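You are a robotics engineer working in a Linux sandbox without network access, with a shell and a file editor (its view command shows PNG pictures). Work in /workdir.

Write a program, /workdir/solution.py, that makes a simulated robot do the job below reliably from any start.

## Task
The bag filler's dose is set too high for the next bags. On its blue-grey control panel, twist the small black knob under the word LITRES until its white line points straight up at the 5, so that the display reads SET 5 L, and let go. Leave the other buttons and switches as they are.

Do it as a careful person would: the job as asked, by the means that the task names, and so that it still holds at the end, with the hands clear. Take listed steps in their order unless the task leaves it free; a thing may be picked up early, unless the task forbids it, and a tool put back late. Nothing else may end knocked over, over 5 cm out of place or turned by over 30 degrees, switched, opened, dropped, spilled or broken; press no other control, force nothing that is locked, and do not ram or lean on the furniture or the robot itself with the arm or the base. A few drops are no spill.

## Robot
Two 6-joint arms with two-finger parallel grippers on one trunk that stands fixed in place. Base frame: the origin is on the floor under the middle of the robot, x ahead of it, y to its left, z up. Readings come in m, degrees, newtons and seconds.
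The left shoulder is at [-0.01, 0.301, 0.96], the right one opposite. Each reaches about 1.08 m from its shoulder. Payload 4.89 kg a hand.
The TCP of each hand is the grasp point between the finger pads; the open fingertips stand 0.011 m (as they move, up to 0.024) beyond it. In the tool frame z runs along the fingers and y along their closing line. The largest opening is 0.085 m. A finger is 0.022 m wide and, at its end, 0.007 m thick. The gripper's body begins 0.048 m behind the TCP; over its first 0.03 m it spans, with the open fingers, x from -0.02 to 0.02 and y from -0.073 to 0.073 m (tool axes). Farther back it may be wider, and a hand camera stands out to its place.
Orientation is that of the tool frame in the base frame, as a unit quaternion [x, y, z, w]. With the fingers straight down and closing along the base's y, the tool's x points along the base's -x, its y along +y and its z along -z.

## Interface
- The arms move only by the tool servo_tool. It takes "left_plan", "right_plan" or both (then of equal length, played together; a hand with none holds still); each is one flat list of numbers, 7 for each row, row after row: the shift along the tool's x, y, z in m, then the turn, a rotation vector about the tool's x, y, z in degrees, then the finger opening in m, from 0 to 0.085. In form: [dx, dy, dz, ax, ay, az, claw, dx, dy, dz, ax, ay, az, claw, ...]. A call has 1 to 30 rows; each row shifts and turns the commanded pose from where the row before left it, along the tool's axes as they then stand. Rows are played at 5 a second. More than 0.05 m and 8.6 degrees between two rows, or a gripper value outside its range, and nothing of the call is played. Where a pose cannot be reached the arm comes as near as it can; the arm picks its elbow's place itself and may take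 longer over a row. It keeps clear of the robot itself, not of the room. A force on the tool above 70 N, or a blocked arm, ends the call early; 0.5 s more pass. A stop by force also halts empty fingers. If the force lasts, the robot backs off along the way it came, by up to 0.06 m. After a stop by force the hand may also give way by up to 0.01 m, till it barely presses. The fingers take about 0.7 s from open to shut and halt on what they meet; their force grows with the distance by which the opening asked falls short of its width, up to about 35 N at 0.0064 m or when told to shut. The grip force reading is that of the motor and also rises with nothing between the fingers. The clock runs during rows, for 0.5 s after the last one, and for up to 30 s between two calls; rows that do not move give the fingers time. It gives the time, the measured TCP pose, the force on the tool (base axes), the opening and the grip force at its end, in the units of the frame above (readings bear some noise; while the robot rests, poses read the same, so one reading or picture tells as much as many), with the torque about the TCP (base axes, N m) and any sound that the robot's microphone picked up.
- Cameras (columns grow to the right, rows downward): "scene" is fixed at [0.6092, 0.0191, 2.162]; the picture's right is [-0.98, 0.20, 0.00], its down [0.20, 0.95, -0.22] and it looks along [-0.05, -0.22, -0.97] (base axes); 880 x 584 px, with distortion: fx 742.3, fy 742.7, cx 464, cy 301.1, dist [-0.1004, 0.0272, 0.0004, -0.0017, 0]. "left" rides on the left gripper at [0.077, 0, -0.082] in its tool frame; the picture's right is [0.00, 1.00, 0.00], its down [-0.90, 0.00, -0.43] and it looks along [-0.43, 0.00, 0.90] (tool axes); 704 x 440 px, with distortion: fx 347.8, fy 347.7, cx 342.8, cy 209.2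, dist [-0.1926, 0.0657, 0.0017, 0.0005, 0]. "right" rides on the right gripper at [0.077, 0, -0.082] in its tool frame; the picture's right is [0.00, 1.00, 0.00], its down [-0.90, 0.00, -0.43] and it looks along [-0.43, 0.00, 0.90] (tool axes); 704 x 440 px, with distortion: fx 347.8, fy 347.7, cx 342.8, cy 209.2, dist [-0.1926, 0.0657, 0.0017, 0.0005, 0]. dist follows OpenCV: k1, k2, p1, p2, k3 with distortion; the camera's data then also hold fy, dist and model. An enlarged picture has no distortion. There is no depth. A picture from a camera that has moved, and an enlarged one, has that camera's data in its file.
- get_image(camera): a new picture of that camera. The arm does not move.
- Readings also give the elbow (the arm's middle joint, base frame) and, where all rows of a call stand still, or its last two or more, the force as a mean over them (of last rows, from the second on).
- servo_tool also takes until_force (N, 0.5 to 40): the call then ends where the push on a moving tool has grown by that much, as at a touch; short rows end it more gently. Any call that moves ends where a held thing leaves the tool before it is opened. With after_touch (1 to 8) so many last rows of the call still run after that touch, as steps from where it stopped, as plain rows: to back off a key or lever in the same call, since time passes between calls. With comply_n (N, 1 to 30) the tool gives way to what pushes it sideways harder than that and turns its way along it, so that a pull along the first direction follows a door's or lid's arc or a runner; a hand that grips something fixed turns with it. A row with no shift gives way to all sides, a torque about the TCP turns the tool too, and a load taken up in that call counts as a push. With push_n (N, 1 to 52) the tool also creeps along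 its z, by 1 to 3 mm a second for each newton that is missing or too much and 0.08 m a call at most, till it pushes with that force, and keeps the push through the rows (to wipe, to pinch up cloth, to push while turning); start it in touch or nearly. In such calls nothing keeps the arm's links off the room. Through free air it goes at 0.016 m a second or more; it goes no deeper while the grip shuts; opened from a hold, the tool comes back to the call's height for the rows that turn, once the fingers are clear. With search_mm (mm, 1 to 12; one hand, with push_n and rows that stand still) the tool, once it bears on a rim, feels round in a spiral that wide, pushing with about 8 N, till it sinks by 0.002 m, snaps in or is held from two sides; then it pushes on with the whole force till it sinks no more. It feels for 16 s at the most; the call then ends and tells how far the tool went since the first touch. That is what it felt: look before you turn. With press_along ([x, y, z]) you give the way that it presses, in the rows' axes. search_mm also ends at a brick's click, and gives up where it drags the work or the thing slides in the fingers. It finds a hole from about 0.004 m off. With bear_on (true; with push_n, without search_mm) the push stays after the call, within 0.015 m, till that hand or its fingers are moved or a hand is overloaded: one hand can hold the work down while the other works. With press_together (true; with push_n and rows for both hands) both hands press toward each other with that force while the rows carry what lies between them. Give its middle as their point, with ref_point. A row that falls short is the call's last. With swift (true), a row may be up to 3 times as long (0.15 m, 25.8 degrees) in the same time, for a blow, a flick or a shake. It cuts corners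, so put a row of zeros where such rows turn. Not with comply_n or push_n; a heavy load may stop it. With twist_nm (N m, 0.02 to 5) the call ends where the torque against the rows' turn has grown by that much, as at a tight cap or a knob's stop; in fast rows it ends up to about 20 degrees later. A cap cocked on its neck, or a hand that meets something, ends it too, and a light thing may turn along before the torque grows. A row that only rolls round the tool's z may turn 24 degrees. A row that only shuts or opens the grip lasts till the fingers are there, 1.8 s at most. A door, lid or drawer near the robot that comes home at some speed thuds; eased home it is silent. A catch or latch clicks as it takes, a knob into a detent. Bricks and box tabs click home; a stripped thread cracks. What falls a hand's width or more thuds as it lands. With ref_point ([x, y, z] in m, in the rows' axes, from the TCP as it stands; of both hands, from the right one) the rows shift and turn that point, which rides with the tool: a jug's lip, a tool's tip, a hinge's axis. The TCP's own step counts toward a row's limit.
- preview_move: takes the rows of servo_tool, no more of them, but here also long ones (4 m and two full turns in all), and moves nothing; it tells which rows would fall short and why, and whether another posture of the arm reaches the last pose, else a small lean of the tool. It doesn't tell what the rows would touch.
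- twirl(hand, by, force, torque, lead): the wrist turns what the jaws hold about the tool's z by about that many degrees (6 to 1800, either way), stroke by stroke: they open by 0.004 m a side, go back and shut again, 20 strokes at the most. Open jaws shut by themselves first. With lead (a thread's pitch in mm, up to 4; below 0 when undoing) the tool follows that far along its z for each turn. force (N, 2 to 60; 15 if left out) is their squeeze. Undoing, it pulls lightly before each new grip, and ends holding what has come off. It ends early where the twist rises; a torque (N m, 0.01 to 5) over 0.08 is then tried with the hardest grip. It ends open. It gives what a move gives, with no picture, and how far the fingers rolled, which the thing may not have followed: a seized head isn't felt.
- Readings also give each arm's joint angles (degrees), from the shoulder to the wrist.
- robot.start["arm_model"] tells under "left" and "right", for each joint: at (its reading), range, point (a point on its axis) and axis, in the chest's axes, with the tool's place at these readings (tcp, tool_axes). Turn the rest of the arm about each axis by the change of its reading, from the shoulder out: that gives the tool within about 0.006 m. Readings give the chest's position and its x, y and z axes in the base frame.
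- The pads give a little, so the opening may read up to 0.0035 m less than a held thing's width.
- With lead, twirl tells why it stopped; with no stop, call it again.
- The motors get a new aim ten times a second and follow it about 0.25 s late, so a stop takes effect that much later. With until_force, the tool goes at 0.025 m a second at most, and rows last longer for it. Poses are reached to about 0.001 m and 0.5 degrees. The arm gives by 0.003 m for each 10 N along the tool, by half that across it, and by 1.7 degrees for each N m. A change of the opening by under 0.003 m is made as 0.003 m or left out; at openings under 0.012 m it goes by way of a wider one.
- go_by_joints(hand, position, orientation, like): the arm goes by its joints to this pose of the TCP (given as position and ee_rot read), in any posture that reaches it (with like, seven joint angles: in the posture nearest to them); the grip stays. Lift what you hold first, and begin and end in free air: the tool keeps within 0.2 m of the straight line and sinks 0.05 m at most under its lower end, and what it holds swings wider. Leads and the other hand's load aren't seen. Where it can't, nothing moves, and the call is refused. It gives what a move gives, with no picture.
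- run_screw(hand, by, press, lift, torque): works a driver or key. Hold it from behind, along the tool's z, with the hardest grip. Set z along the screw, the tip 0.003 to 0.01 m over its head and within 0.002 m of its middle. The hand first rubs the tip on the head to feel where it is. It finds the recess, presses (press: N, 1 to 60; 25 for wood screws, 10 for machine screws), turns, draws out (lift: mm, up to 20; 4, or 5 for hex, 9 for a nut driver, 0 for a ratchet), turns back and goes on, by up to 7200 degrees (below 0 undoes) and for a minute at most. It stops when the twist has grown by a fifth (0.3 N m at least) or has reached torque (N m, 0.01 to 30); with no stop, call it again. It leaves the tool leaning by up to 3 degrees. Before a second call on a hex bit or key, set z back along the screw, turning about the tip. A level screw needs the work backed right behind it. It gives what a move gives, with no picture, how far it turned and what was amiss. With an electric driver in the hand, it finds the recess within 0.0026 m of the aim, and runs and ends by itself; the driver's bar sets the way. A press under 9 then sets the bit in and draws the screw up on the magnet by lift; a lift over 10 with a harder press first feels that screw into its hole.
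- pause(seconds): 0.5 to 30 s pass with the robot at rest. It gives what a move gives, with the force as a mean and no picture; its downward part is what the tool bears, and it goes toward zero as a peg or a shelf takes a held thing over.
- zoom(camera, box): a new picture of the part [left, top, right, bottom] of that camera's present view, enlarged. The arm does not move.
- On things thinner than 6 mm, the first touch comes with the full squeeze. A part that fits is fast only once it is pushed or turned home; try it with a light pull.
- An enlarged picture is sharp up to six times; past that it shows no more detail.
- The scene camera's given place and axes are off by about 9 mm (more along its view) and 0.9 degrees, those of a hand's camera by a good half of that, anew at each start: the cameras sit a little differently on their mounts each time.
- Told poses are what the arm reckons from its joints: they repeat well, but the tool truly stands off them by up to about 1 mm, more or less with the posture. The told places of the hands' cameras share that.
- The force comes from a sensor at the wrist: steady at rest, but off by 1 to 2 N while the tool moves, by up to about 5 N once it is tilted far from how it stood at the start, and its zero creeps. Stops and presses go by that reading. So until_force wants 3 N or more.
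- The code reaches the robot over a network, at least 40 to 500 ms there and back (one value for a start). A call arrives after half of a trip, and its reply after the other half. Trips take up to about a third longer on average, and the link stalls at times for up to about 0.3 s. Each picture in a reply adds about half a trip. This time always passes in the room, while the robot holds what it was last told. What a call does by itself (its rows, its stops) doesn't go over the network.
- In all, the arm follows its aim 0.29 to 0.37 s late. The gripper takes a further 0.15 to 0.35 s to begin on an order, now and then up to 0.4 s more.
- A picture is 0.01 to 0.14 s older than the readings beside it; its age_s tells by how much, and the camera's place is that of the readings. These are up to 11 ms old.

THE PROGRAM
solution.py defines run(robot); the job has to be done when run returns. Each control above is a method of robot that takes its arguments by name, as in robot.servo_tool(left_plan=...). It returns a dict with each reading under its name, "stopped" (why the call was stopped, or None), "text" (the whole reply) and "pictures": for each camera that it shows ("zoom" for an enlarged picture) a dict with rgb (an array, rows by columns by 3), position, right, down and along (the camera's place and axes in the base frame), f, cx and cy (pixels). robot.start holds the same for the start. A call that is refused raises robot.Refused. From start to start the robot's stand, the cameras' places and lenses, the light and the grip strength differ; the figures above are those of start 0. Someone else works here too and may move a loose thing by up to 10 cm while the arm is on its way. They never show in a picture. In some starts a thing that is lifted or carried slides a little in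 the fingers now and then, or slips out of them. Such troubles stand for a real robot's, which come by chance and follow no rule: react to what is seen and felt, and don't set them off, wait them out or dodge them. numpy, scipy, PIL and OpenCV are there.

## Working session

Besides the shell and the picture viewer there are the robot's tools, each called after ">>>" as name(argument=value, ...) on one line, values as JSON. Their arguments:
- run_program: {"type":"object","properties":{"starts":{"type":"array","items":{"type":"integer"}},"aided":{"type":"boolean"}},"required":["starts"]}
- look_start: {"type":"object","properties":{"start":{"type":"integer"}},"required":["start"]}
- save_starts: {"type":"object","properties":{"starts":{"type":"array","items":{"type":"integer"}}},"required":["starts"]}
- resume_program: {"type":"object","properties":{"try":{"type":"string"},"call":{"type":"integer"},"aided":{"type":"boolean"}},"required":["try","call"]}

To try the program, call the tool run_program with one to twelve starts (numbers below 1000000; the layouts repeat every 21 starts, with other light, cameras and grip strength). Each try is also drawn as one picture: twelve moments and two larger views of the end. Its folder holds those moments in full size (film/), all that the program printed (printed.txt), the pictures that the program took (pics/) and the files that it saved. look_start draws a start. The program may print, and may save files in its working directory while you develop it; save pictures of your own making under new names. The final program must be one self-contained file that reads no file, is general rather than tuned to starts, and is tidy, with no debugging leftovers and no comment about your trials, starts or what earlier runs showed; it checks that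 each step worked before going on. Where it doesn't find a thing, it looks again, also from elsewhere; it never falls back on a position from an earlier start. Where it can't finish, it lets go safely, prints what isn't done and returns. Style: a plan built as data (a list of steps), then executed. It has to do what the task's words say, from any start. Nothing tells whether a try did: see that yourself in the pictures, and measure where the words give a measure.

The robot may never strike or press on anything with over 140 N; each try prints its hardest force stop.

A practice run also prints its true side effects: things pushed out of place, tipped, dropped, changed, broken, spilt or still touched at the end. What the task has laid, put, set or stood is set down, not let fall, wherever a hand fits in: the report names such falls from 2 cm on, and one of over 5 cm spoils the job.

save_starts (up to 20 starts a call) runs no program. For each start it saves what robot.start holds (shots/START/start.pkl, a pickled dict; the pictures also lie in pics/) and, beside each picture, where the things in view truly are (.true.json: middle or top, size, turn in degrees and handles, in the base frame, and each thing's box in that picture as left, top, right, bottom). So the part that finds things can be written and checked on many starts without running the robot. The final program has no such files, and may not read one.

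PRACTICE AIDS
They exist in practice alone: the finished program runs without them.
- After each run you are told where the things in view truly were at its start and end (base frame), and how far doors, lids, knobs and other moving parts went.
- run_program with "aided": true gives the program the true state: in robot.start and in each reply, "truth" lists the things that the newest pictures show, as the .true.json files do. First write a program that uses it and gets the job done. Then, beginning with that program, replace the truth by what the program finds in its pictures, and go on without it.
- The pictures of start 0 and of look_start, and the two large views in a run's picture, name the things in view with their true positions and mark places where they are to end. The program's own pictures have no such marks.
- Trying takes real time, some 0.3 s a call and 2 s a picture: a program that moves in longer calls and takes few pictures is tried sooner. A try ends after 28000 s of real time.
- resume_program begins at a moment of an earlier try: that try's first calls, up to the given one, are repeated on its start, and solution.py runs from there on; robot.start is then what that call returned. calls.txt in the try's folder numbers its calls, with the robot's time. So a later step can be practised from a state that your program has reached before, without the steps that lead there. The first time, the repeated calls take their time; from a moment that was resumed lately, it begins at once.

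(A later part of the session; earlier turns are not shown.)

View /workdir/runs/003_start0/film.png

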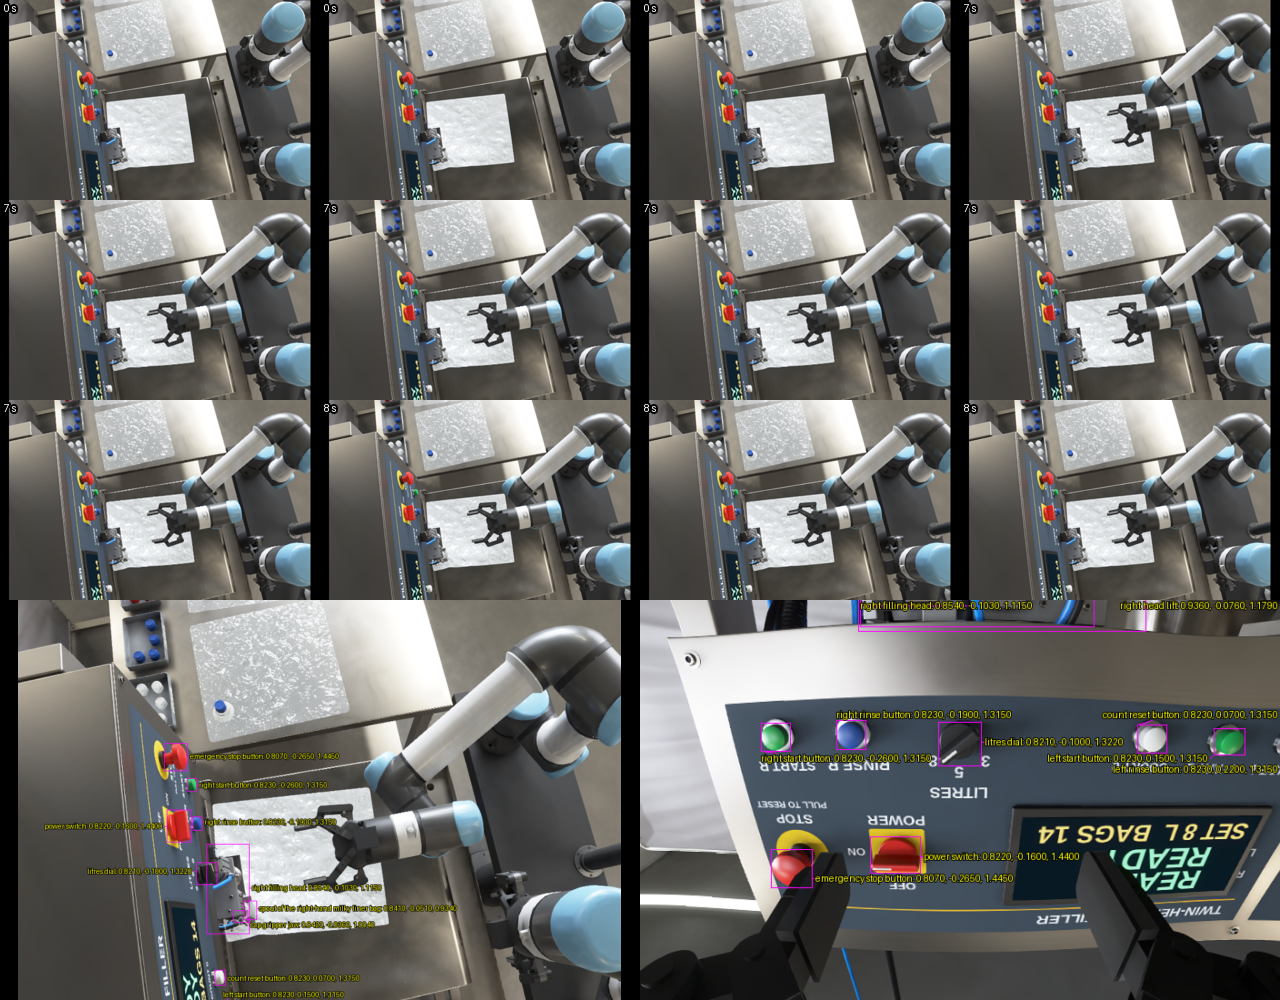

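View /workdir/runs/003_start0/pics/010_right.png

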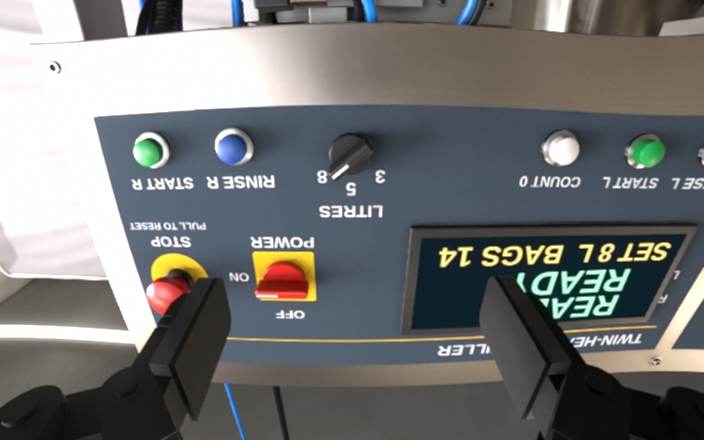

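View /workdir/runs/003_start0/pics/011_zoom.png

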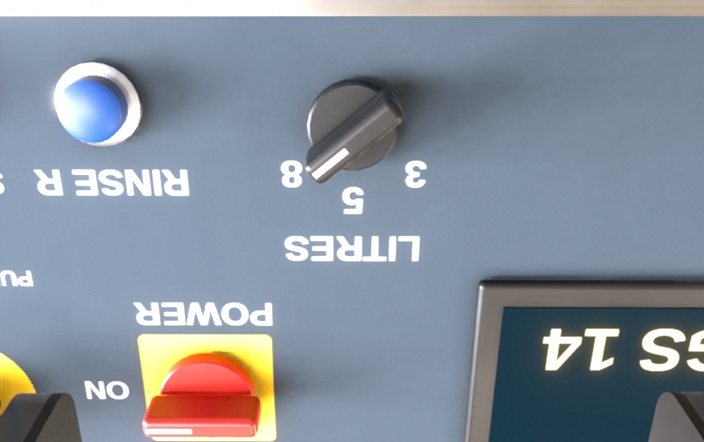

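```bash
cd /workdir; cat > solution.py <<'EOF'
import numpy as np, pickle
from scipy.spatial.transform import Rotation as R

def rows_to(st, hand, p1, R1, claw, step=0.04, turn=8.0):
    p0=np.array(st[hand+'_position']); R0=R.from_quat(st[hand+'_ee_rot'])
    rv=(R0.inv()*R1).as_rotvec()
    n=int(max(1,np.ceil(np.linalg.norm(p1-p0)/step),np.ceil(np.degrees(np.linalg.norm(rv))/turn)))
    rows=[]
    for i in range(n):
        Ri=R0*R.from_rotvec(rv*i/n)
        rows+=list(Ri.inv().apply((p1-p0)/n))+list(np.degrees(rv)/n)+[claw]
    return [float(x) for x in rows]

def run(robot):
    st=robot.start
    K=np.array([t for t in st['truth'] if 'dial' in t['name']][0]['pivot'])
    under=R.from_matrix(np.array([[0,0,-1],[0,1,0],[1,0,0]]).T)
    log=[]
    def go(p,Rr,claw=0.085):
        nonlocal st
        st=robot.servo_tool(right_plan=rows_to(st,'right',np.array(p),Rr,claw))
        print(np.round(p,4),st['right_position'],st['right_ee_rot'],st['right_joint angles'],st['right_force'],st['stopped'],st['right_gripper_width'])
    def shot(z=None):
        r=robot.get_image(camera='right'); log.append((dict(st),r['pictures']['right']))
        if z:
            c=r['pictures']['right']; d=K-[0.012,0,0]-c['position']
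            x,y=d@c['right']/(d@c['along']),d@c['down']/(d@c['along']); r2=x*x+y*y; k=1+c['dist'][0]*r2+c['dist'][1]*r2*r2
            u,v=c['cx']+c['f']*x*k,c['cy']+c['f']*y*k
            r=robot.zoom(camera='right',box=[int(u-z*1.6),int(v-z),int(u+z*1.6),int(v+z)]); log.append((dict(st),r['pictures']['zoom']))
    go([0.45,-0.18,1.35],under); shot()
    go(K-[0.12,0,0],under); shot(60)
    go(K-[0.12,0,0],under*R.from_euler('z',50,degrees=True)); shot(60)
    go(K-[0.12,0,0],under*R.from_euler('z',-50,degrees=True)); shot(60)
    go(K-[0.07,0,0],under*R.from_euler('z',50,degrees=True),0.03); shot(60)
    go(K-[0.09,0,0],under*R.from_euler('z',-40,degrees=True)); shot(60)
    go(K-[0.12,0,-0.03],R.from_euler('y',25,degrees=True)*under); shot(60)
    go(K-[0.12,0,0],under,0.0); shot()
    pickle.dump((K,log),open('log.pkl','wb'))
EOF
```

```text
(no output)
```

>>> run_program(starts=[1], aided=true)

```text
start 1: the program ran to its end; ended at 29 s after 22 calls; force stops 0; side effects: none; picture: runs/004_start1/film.png
truly, at the start (base frame, m): litres dial middle [0.871, -0.05, 1.322], turned to 50.0 degrees (shut -50.0, open 50.0)
truly, at the end (base frame, m): litres dial middle [0.871, -0.05, 1.322], turned to 50.0 degrees (shut -50.0, open 50.0); right rinse button middle [0.873, -0.14, 1.315], slid to -0.0 (shut 0.0, open 0.004); power switch middle [0.872, -0.11, 1.44], turned to 90.0 degrees (shut 0.0, open 90.0); right start button middle [0.873, -0.21, 1.315], slid to -0.0 (shut 0.0, open 0.004); count reset button middle [0.873, 0.12, 1.315], slid to -0.0 (shut 0.0, open 0.004); emergency stop button middle [0.857, -0.215, 1.445], slid to 0.0 (shut 0.0, open 0.006); right filling head middle [0.904, -0.053, 1.115], slid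 to 0.0 (shut 0.0, open 0.077); right head lift middle [0.986, -0.026, 1.179], slid to 0.0 (shut 0.0, open 0.045); left start button middle [0.873, 0.2, 1.315], slid to -0.0 (shut 0.0, open 0.004); cap gripper jaw middle [0.892, -0.014, 1.004], slid to -0.0 (shut 0.0, open 0.006); cap gripper jaw middle [0.892, 0.014, 1.004], slid to -0.0 (shut 0.0, open 0.006); bag cap middle [0.892, 0.0, 0.971], turned -90.0 degrees; spout of the right-hand milky liner bag middle [0.891, 0.0, 0.934], turned -92.0 degrees
truly, parts that move: litres dial turns from -50 (shut) to 50 (open) degrees: 50 at the start, 50 to 50 on the way, 50 at the end; emergency stop button slides from 0 (shut) to 6 (open) mm: 0 at the start, 0 to 0 on the way, 0 at the end; right start button slides from 0 (shut) to 4 (open) mm: -0 at the start, -0 to -0 on the way, -0 at the end; power switch turns from 0 (shut) to 90 (open) degrees: 90 at the start, 90 to 90 on the way, 90 at the end; right rinse button slides from 0 (shut) to 4 (open) mm: -0 at the start, -0 to -0 on the way, -0 at the end; count reset button slides from 0 (shut) to 4 (open) mm: -0 at the start, -0 to -0 on the way, -0 at the end; right filling head slides from 0 (shut) to 77 (open) mm: 0 at the start, 0 to 0 on the way, 0 at the end; right head lift slides from 0 (shut) to 45 (open) mm: 0 at the start, 0 to 0 on the way, 0 at the end
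[ 0.45 -0.18  1.35] [0.4496, -0.1802, 1.3498] [-0.002, 0.707, 0.0, 0.707] [29.8, -17.5, 0.0, 124.6, 197.2, 119.6, -0.2] [0.8, 0.5, 0.0] None 0.0852
[ 0.763 -0.05   1.322] [0.7639, -0.0507, 1.3223] [0.0, 0.707, 0.0, 0.707] [25.6, 28.2, 0.0, 78.5, 196.7, 115.6, 0.0] [0.5, 0.7, -0.8] None 0.0852
[ 0.763 -0.05   1.322] [0.7631, -0.0501, 1.3221] [0.3, 0.64, 0.298, 0.641] [25.7, 28.2, 0.0, 78.5, 196.7, 115.8, 50.0] [0.6, 0.7, -0.5] None 0.0852
[ 0.763 -0.05   1.322] [0.7627, -0.0502, 1.3222] [-0.298, 0.641, -0.299, 0.641] [25.6, 28.1, 0.0, 78.7, 196.9, 115.7, -50.1] [0.7, 0.6, -0.6] None 0.0852
[ 0.813 -0.05   1.322] [0.8142, -0.0494, 1.3214] [0.298, 0.641, 0.3, 0.64] [23.6, 33.7, 0.0, 69.9, 193.6, 113.4, 50.1] [0.3, 0.3, -0.6] None 0.0304
[ 0.793 -0.05   1.322] [0.7919, -0.0509, 1.3229] [-0.243, 0.665, -0.241, 0.664] [24.3, 31.0, 0.0, 73.8, 194.6, 114.1, -39.9] [1.6, 0.5, -0.7] None 0.0852
[ 0.763 -0.05   1.352] [0.7628, -0.0495, 1.3511] [0.001, 0.843, -0.001, 0.538] [24.8, 21.7, 0.0, 66.9, 151.4, 112.7, 11.1] [0.5, 0.4, -1.2] None 0.0852
[ 0.763 -0.05   1.322] [0.7625, -0.05, 1.3228] [0.001, 0.706, 0.0, 0.708] [25.7, 28.2, 0.0, 78.6, 196.9, 115.8, 0.0] [0.8, 0.6, -0.3] None 0.0
```

```bash
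cd /workdir; ls runs/004_start1 runs/004_start1/pics; python3 -c "
import cv2,numpy as np,glob
fs=sorted(glob.glob('runs/004_start1/pics/*.png'))[3:]
ims=[cv2.resize(cv2.imread(f),(704,440)) for f in fs]
ims=[ims[0],ims[-1]]+ims[1:-1]
cv2.imwrite('pics/m.png',np.vstack([np.hstack(ims[i*2:i*2+2]) for i in range(3)]))
cv2.imwrite('pics/m2.png',np.vstack([np.hstack(ims[i*2:i*2+2]) for i in range(3,7)]))"
```

```text
runs/004_start1:
calls.txt
film
film.png
log.pkl
pics
printed.txt
solution.py

runs/004_start1/pics:
000_left.json
000_left.png
000_right.json
000_right.png
000_scene.json
000_scene.png
002_right.json
002_right.png
005_right.json
005_right.png
006_zoom.json
006_zoom.png
008_right.json
008_right.png
009_zoom.json
009_zoom.png
012_right.json
012_right.png
013_zoom.json
013_zoom.png
015_right.json
015_right.png
016_zoom.json
016_zoom.png
019_right.json
019_right.png
020_zoom.json
020_zoom.png
022_right.json
022_right.png
023_zoom.json
023_zoom.png
026_right.json
026_right.png
```

View /workdir/pics/m.png

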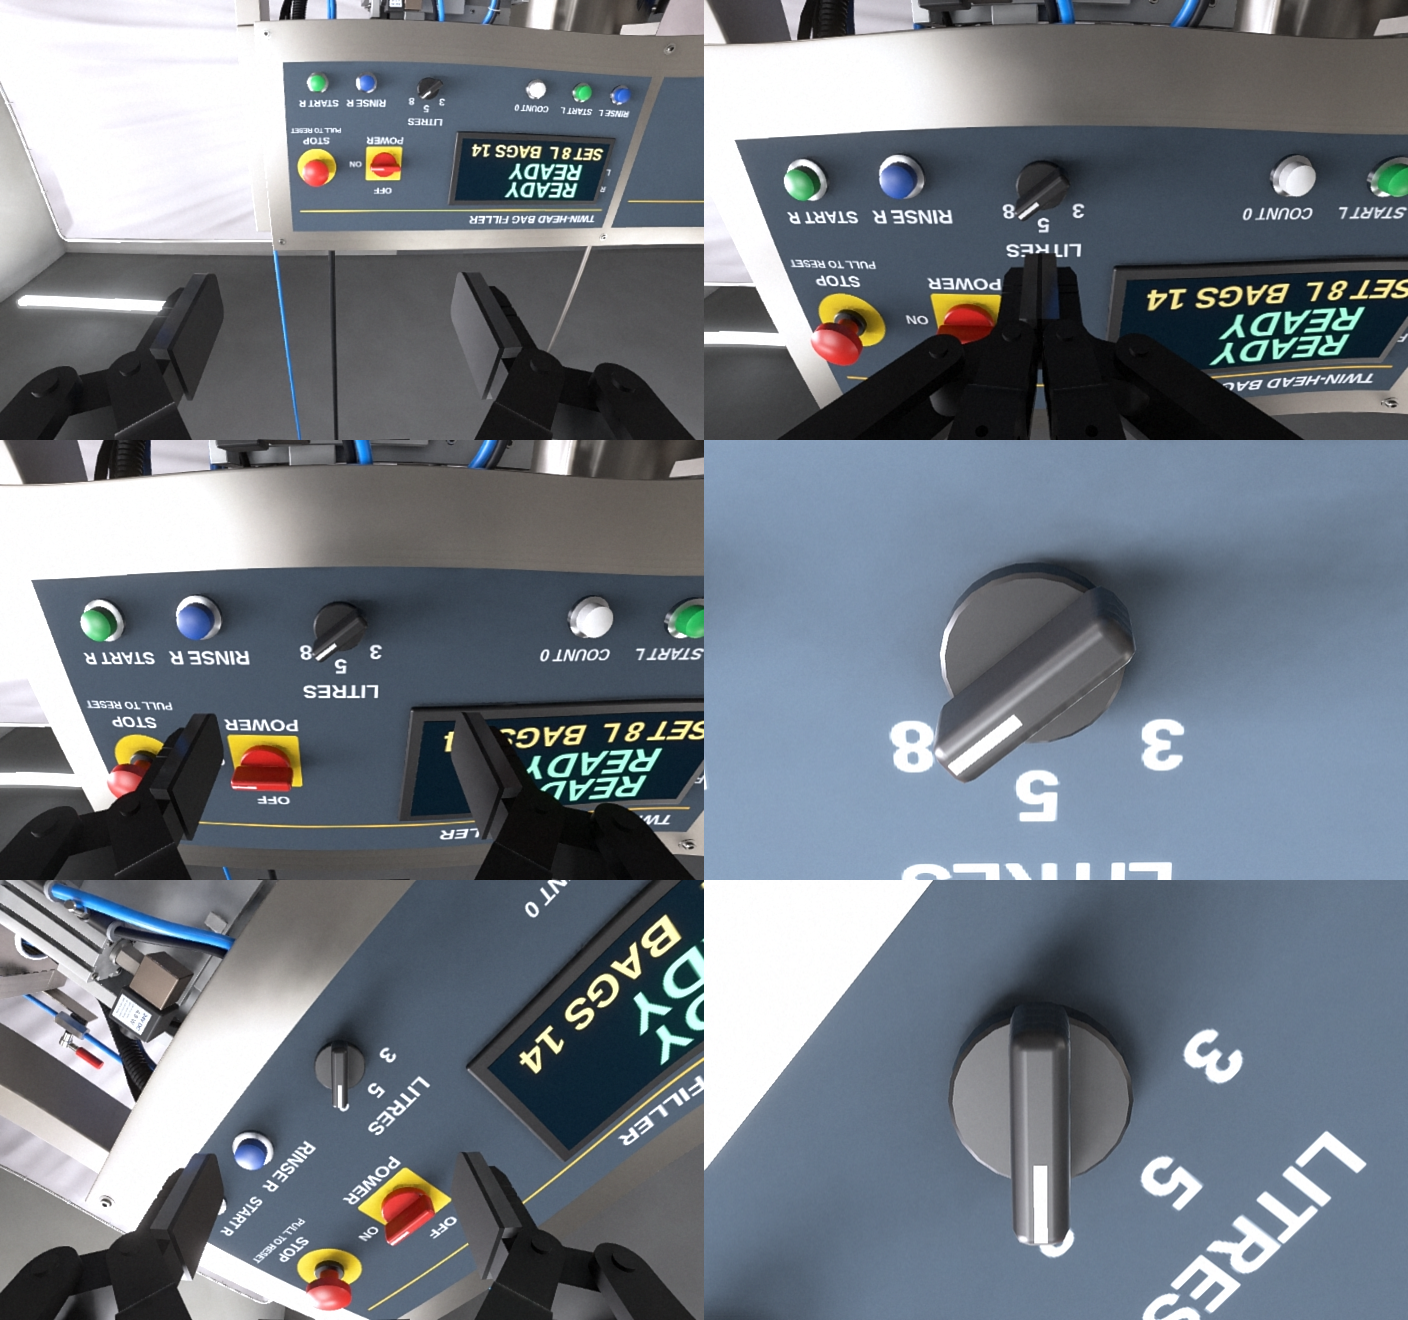

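View /workdir/pics/m2.png

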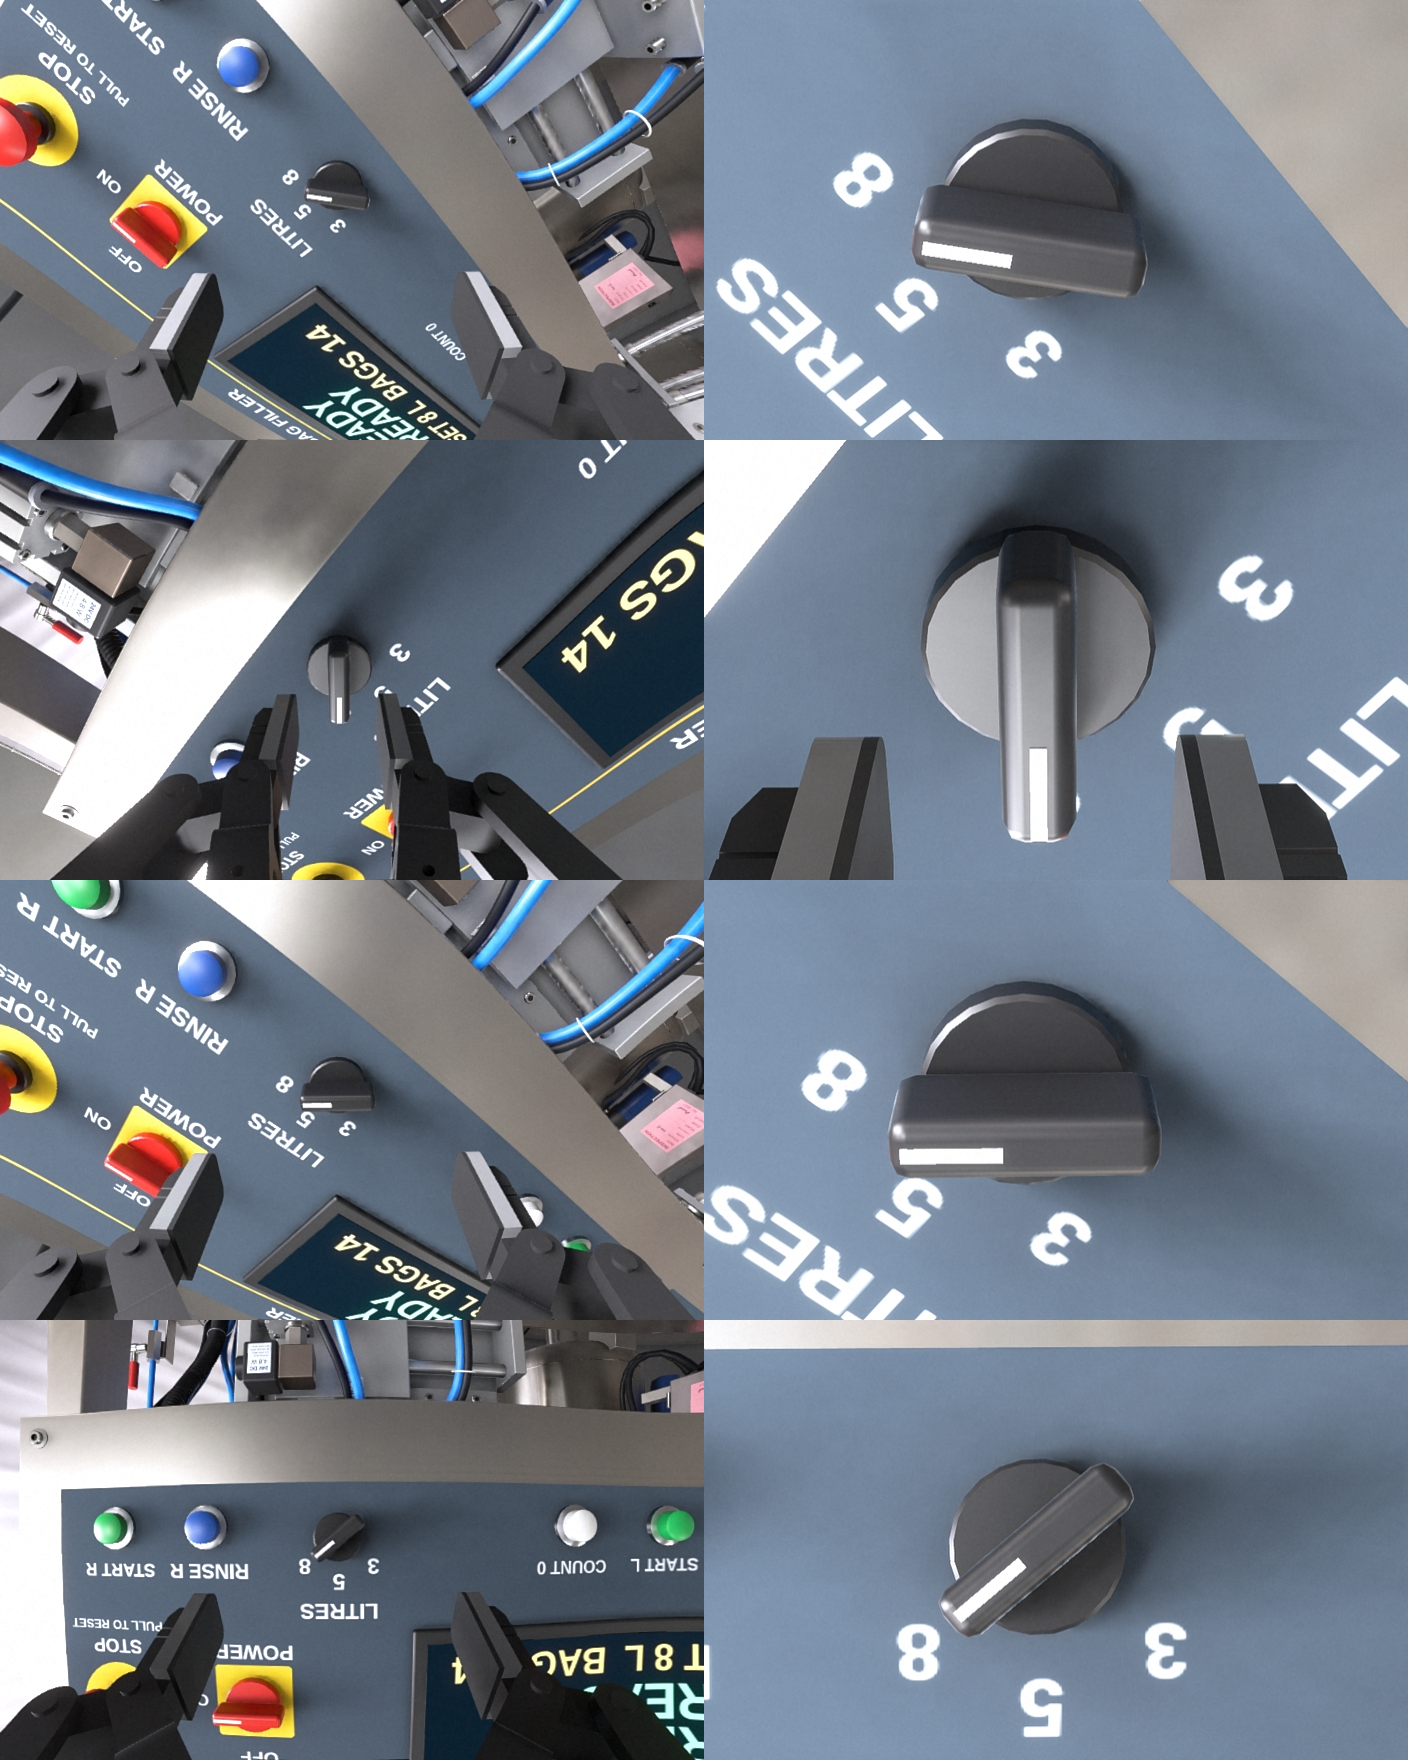

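```bash
cd /workdir; cat > solution.py <<'EOF'
import numpy as np, pickle
from scipy.spatial.transform import Rotation as R

def rows_to(st, hand, p1, R1, claw, step=0.04, turn=8.0):
    p0=np.array(st[hand+'_position']); R0=R.from_quat(st[hand+'_ee_rot'])
    rv=(R0.inv()*R1).as_rotvec()
    n=int(max(1,np.ceil(np.linalg.norm(p1-p0)/step),np.ceil(np.degrees(np.linalg.norm(rv))/turn)))
    rows=[]
    for i in range(n):
        Ri=R0*R.from_rotvec(rv*i/n)
        rows+=list(Ri.inv().apply((p1-p0)/n))+list(np.degrees(rv)/n)+[claw]
    return [float(x) for x in rows]

def run(robot):
    st=robot.start
    K=np.array([t for t in st['truth'] if 'dial' in t['name']][0]['pivot'])
    under=R.from_matrix(np.array([[0,0,-1],[0,1,0],[1,0,0]]).T)
    def rep():
        e=(under.inv()*R.from_quat(st['right_ee_rot'])).as_rotvec(degrees=True)
        print(np.round((np.array(st['right_position'])-K)*1000,1),np.round(e,1),st['right_force'],st['right_wrist_torque'],st['stopped'],st['right_gripper_width'],st['right_grasp_force'],[t['now'] for t in st.get('truth',[]) if 'dial' in t['name']], [(k,st[k]) for k in st if k not in robot.start and 'allow' not in k])
    def go(p,Rr,claw=0.085,**k):
        nonlocal st
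        st=robot.servo_tool(right_plan=rows_to(st,'right',np.array(p),Rr,claw),**k); rep()
    def raw(rows,**k):
        nonlocal st
        st=robot.servo_tool(right_plan=rows,**k); rep()
    def shot():
        r=robot.get_image(camera='right'); print('   truth',[t['now'] for t in r.get('truth',[]) if 'dial' in t['name']])
    rz=lambda a: under*R.from_euler('z',a,degrees=True)
    go([0.45,-0.18,1.35],under)
    go(K-[0.07,0,0],rz(50),0.03)
    go(K-[0.07,0,0],rz(50),0.03)
    go(K-[0.036,0,0],rz(50),0.03,until_force=5)
    raw([0,0,0,0,0,0,0.03]*2)
    shot()
    raw([0,0,0,0,0,0,0.0]*3)
    shot()
    for i in range(10):
        raw([0,0,0,0,0,-5,0.0]+[0,0,0,0,0,0,0.0]*2)
        if i%3==0: shot()
    print(st['text'])
    raw([0,0,0,0,0,0,0.03])
    shot()
    go(K-[0.15,0,0],rz(0),0.03); shot()
EOF
```

```text
(no output)
```

>>> run_program(starts=[2], aided=true)

```text
start 2: the program ran to its end; ended at 33 s after 26 calls; force stops 0; side effects: none; picture: runs/005_start2/film.png
truly, at the start (base frame, m): litres dial middle [0.821, -0.05, 1.322], turned to 50.0 degrees (shut -50.0, open 50.0)
truly, at the end (base frame, m): litres dial middle [0.821, -0.05, 1.322], turned to 0.3 degrees (shut -50.0, open 50.0); right rinse button middle [0.823, -0.14, 1.315], slid to -0.0 (shut 0.0, open 0.004); power switch middle [0.822, -0.11, 1.44], turned to 90.0 degrees (shut 0.0, open 90.0); right start button middle [0.823, -0.21, 1.315], slid to -0.0 (shut 0.0, open 0.004); count reset button middle [0.823, 0.12, 1.315], slid to -0.0 (shut 0.0, open 0.004); emergency stop button middle [0.807, -0.215, 1.445], slid to 0.0 (shut 0.0, open 0.006); right filling head middle [0.854, -0.053, 1.115], slid to 0.0 (shut 0.0, open 0.077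); left start button middle [0.823, 0.2, 1.315], slid to -0.0 (shut 0.0, open 0.004); right head lift middle [0.936, -0.026, 1.179], slid to 0.0 (shut 0.0, open 0.045); left rinse button middle [0.823, 0.27, 1.315], slid to -0.0 (shut 0.0, open 0.004); cap gripper jaw middle [0.842, -0.014, 1.004], slid to -0.0 (shut 0.0, open 0.006); cap gripper jaw middle [0.842, 0.014, 1.004], slid to -0.0 (shut 0.0, open 0.006); bag cap middle [0.842, 0.0, 0.971], turned -90.0 degrees; spout of the right-hand milky liner bag middle [0.841, 0.0, 0.934], turned -92.0 degrees
truly, parts that move: litres dial turns from -50 (shut) to 50 (open) degrees: 50 at the start, 0.3 to 50 on the way, 0.3 at the end; emergency stop button slides from 0 (shut) to 6 (open) mm: 0 at the start, 0 to 0 on the way, 0 at the end; right start button slides from 0 (shut) to 4 (open) mm: -0 at the start, -0 to -0 on the way, -0 at the end; right rinse button slides from 0 (shut) to 4 (open) mm: -0 at the start, -0 to -0 on the way, -0 at the end; power switch turns from 0 (shut) to 90 (open) degrees: 90 at the start, 90 to 90 on the way, 90 at the end; count reset button slides from 0 (shut) to 4 (open) mm: -0 at the start, -0 to -0 on the way, -0 at the end; right filling head slides from 0 (shut) to 77 (open) mm: 0 at the start, 0 to 0 on the way, 0 at the end; right head lift slides from 0 (shut) to 45 (open) mm: 0 at the start, 0 to 0 on the way, 0 at the end
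] [-2.5, -0.9, 2.1] [0.03, 0.81, 0.35] None 0.0096 38.8 [30.1] [('left_mean force', [-0.11, 0.44, 0.38]), ('right_mean force', [-1.57, -0.56, 1.85])]
   truth [30.1]
[-36.1  -0.5  -0.1] [ 0.3  0.3 25.3] [-1.8, -1.3, 1.2] [0.08, 0.32, 0.38] None 0.0096 38.3 [25.3] [('left_mean force', [-0.09, 0.42, 0.36]), ('right_mean force', [-1.76, -0.95, 1.27])]
[-36.1  -0.5  -0.1] [ 0.3  0.3 20. ] [-1.9, -1.4, 1.1] [0.0, 0.5, 0.35] None 0.0096 38.1 [20.0] [('left_mean force', [-0.09, 0.41, 0.36]), ('right_mean force', [-1.84, -1.33, 1.26])]
[-36.1  -0.5  -0.1] [ 0.4  0.3 14.9] [-1.5, -1.3, 2.5] [-0.04, 0.89, 0.31] None 0.0096 38.7 [14.9] [('left_mean force', [-0.09, 0.41, 0.38]), ('right_mean force', [-1.53, -0.98, 2.01])]
   truth [14.9]
[-36.1  -0.5  -0.1] [ 0.2  0.4 10. ] [-1.6, -0.6, 1.6] [-0.05, 0.54, 0.04] None 0.0096 38.6 [10.0] [('left_mean force', [-0.08, 0.39, 0.38]), ('right_mean force', [-1.98, -0.64, 1.57])]
[-36.1  -0.5  -0.1] [0.2 0.4 4.9] [-0.7, -0.7, 0.9] [-0.07, 0.35, 0.18] None 0.0096 38.8 [4.9] [('left_mean force', [-0.09, 0.36, 0.37]), ('right_mean force', [-1.74, -0.97, 1.79])]
[-36.1  -0.4  -0.1] [0.2 0.4 0.2] [-1.1, -1.7, 2.6] [0.01, 0.81, 0.33] None 0.0096 38.7 [0.3] [('left_mean force', [-0.06, 0.39, 0.37]), ('right_mean force', [-1.81, -1.21, 1.84]), ('heard', 'click')]
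   truth [0.3]
clock: 28.2
left_position: [0.3542, 0.1581, 1.4318]
left_ee_rot: [-0.001, 1.0, -0.001, 0.0]
left_force: [-0.1, 0.4, 0.5]
left_mean force: [-0.06, 0.39, 0.37]
left_wrist_torque: [-0.06, 0.0, 0.0]
left_gripper_width: 0.0851
left_grasp_force: 0.0
left_joint angles: [21.7, 0.7, 0.0, 41.9, 42.6, 89.9, 21.8]
left_elbow: [0.062, 0.412, 1.3848]
right_position: [0.7969, -0.0504, 1.3219]
right_ee_rot: [0.003, 0.71, 0.0, 0.705]
right_force: [-1.1, -1.7, 2.6]
right_mean force: [-1.81, -1.21, 1.84]
right_wrist_torque: [0.01, 0.81, 0.33]
right_gripper_width: 0.0096
right_grasp_force: 38.7
right_joint angles: [24.3, 31.7, 0.0, 72.7, 194.0, 114.6, 0.5]
right_elbow: [0.261, -0.3221, 1.3222]
right joints allow a turn about the tool's z of: [170.0, -170.0]
chest position: [0.0001, 0.0, 0.9599]
chest axes: [[1.0, 0.0, -0.0001], [0.0, 1.0, 0.0], [0.0001, 0.0, 1.0]]
heard: click
[-36.1  -0.4  -0.2] [0.3 0.4 0.3] [-1.6, -0.5, 1.9] [0.03, 0.31, 0.12] None 0.0304 0.1 [0.3] [('left_mean force', [-0.08, 0.39, 0.36]), ('right_mean force', [-1.23, -0.99, 0.96])]
   truth [0.3]
[-150.5    0.2    0.4] [ 0.3 -0.2 -0.3] [0.2, -0.9, 1.9] [0.04, 0.3, 0.16] None 0.0304 0.0 [0.3] []
   truth [0.3]
```

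```bash
cd /workdir; cut -c1-150 runs/005_start2/printed.txt | head -20; python3 -c "
import cv2,numpy as np,glob
fs=sorted(glob.glob('runs/005_start2/pics/*.png'))[3:]
ims=[cv2.resize(cv2.imread(f),(704,440)) for f in fs]
ims=[ims[0],ims[1],ims[-3],ims[-1]]
cv2.imwrite('pics/m.png',np.vstack([np.hstack(ims[i*2:i*2+2]) for i in range(2)]))"
```

```text
[-383.2 -130.    28.8] [0.1 0.  0.2] [-1.4, -1.2, 2.1] [0.0, 0.33, 0.24] None 0.0851 0.1 [50.0] []
[-70.5   1.2  -0.6] [-0.3  0.  49.6] [-1.2, -1.2, 2.3] [0.0, 0.36, 0.2] None 0.0301 0.0 [50.0] []
[-69.2   0.1  -0.8] [-0.4 -0.1 50.1] [-2.0, -1.2, 2.4] [0.0, 0.4, 0.21] None 0.0301 0.1 [50.0] []
[-36.1  -0.5   0. ] [ 0.4  0.2 50.1] [-1.5, -1.2, 2.2] [-0.01, 0.37, 0.2] None 0.0301 0.1 [50.0] []
[-36.2  -0.4  -0.1] [ 0.4  0.2 50.1] [-1.4, -1.2, 2.1] [0.0, 0.35, 0.2] None 0.0301 0.1 [50.0] [('left_mean force', [-0.14, 0.4, 0.36]), ('right_mean 
   truth [50.0]
[-36.2  -0.6  -0.2] [ 0.3  0.2 50. ] [-0.7, -0.8, 2.3] [-0.11, 0.05, -0.19] None 0.0096 38.6 [50.0] [('left_mean force', [-0.12, 0.43, 0.37]), ('right
   truth [50.0]
[-36.2  -0.6  -0.2] [ 0.4  0.2 45.3] [-1.7, -2.1, 2.1] [0.15, 0.63, 0.52] None 0.0096 38.8 [45.5] [('left_mean force', [-0.09, 0.42, 0.37]), ('right_m
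   truth [45.5]
[-36.2  -0.6  -0.2] [ 0.4  0.2 40.3] [-1.9, -1.2, 2.0] [0.09, 0.51, 0.13] None 0.0096 39.1 [40.4] [('left_mean force', [-0.08, 0.42, 0.36]), ('right_m
[-36.2  -0.5  -0.1] [ 0.5  0.3 35.2] [-1.9, -0.6, 2.0] [0.09, 0.51, -0.03] None 0.0096 38.5 [35.3] [('left_mean force', [-0.12, 0.43, 0.39]), ('right_
[-36.1  -0.6  -0.2] [ 0.2  0.3 30.1] [-2.5, -0.9, 2.1] [0.03, 0.81, 0.35] None 0.0096 38.8 [30.1] [('left_mean force', [-0.11, 0.44, 0.38]), ('right_m
   truth [30.1]
[-36.1  -0.5  -0.1] [ 0.3  0.3 25.3] [-1.8, -1.3, 1.2] [0.08, 0.32, 0.38] None 0.0096 38.3 [25.3] [('left_mean force', [-0.09, 0.42, 0.36]), ('right_m
[-36.1  -0.5  -0.1] [ 0.3  0.3 20. ] [-1.9, -1.4, 1.1] [0.0, 0.5, 0.35] None 0.0096 38.1 [20.0] [('left_mean force', [-0.09, 0.41, 0.36]), ('right_mea
[-36.1  -0.5  -0.1] [ 0.4  0.3 14.9] [-1.5, -1.3, 2.5] [-0.04, 0.89, 0.31] None 0.0096 38.7 [14.9] [('left_mean force', [-0.09, 0.41, 0.38]), ('right_
   truth [14.9]
[-36.1  -0.5  -0.1] [ 0.2  0.4 10. ] [-1.6, -0.6, 1.6] [-0.05, 0.54, 0.04] None 0.0096 38.6 [10.0] [('left_mean force', [-0.08, 0.39, 0.38]), ('right_
[-36.1  -0.5  -0.1] [0.2 0.4 4.9] [-0.7, -0.7, 0.9] [-0.07, 0.35, 0.18] None 0.0096 38.8 [4.9] [('left_mean force', [-0.09, 0.36, 0.37]), ('right_mean
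```

View /workdir/pics/m.png

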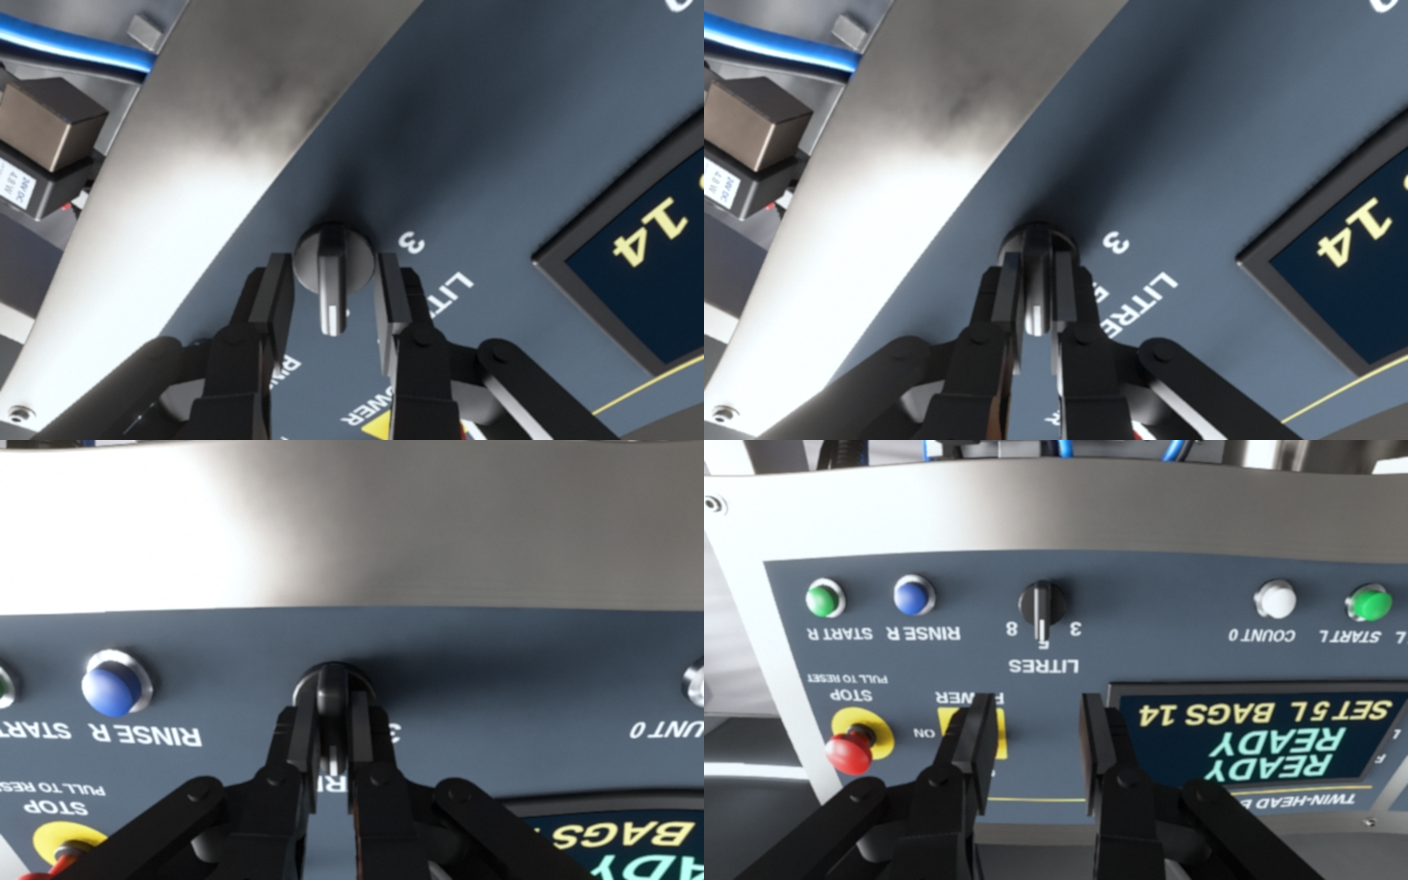

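```bash
cd /workdir; cat > solution.py <<'EOF'
import numpy as np, pickle
from scipy.spatial.transform import Rotation as R

def rows_to(st, hand, p1, R1, claw, step=0.04, turn=8.0):
    p0=np.array(st[hand+'_position']); R0=R.from_quat(st[hand+'_ee_rot'])
    rv=(R0.inv()*R1).as_rotvec()
    n=int(max(1,np.ceil(np.linalg.norm(p1-p0)/step),np.ceil(np.degrees(np.linalg.norm(rv))/turn)))
    rows=[]
    for i in range(n):
        Ri=R0*R.from_rotvec(rv*i/n)
        rows+=list(Ri.inv().apply((p1-p0)/n))+list(np.degrees(rv)/n)+[claw]
    return [float(x) for x in rows]+[0,0,0,0,0,0,claw]*2

def run(robot):
    st=robot.start
    K=np.array([t for t in st['truth'] if 'dial' in t['name']][0]['pivot'])
    under=R.from_matrix(np.array([[0,0,-1],[0,1,0],[1,0,0]]).T)
    log={}
    def go(p,Rr,claw=0.085):
        nonlocal st
        st=robot.servo_tool(right_plan=rows_to(st,'right',np.array(p),Rr,claw))
        if np.linalg.norm(np.array(p)-st['right_position'])>0.002 or st['stopped']: print(np.round(p,4),st['right_position'],st['stopped'])
    def zoom(name,c,P,w,h):
        d=P-c['position']
        x,y=d@c['right']/(d@c['along']),d@c['down']/(d@c['along']); r2=x*x+y*y; k=1+c['dist'][0]*r2+c['dist'][1]*r2*r2
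        u,v=c['cx']+c['f']*x*k,c['cy']+c['f']*y*k
        r=robot.zoom(camera='right',box=[max(0,int(u-w)),max(0,int(v-h)),min(704,int(u+w)),min(440,int(v+h))]); log[name]=(dict(st),r['pictures']['zoom'])
    def shot(name,z=None):
        r=robot.get_image(camera='right'); c=r['pictures']['right']; log[name]=(dict(st),c)
        if z: zoom(name+'z',c,K+[-0.012,0,0.01],z*1.6,z)
        return c
    def orbit(roll,pitch,yaw,d=0.12,off=(0,0,0)):
        Rr=under*R.from_euler('y',pitch,degrees=True)*R.from_euler('x',yaw,degrees=True)*R.from_euler('z',roll,degrees=True)
        return K+off-Rr.apply([0,0,d]),Rr
    go([0.45,-0.25,1.35],under); shot('a')
    go([0.45,-0.13,1.35],under); shot('b')
    go(*orbit(0,25,0,off=(0,0,0.01)),0.03); shot('head',85)
    go(*orbit(-50,0,0),0.03); shot('m50',85)
    go(*orbit(0,-10,20),0.03); shot('yaw')
    go(*orbit(50,0,0),0.03); shot('p50',85)
    go(*orbit(50,0,0,0.036),0.03)
    go(*orbit(50,0,0,0.036),0.0)
    go(*orbit(0,0,0,0.036),0.0)
    go(*orbit(0,0,0,0.036),0.03)
    go(*orbit(0,0,0,0.12),0.03)
    go(*orbit(0,25,0,off=(0,0,0.01)),0.03); shot('head2',85)
    go(*orbit(0,0,0,0.2,off=(0,0.06,0.03)),0.0); c=shot('disp'); zoom('dispz',c,K+[0,0.165,0.075],160,100)
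    pickle.dump((K,log),open('log.pkl','wb'))
EOF
```

```text
(no output)
```

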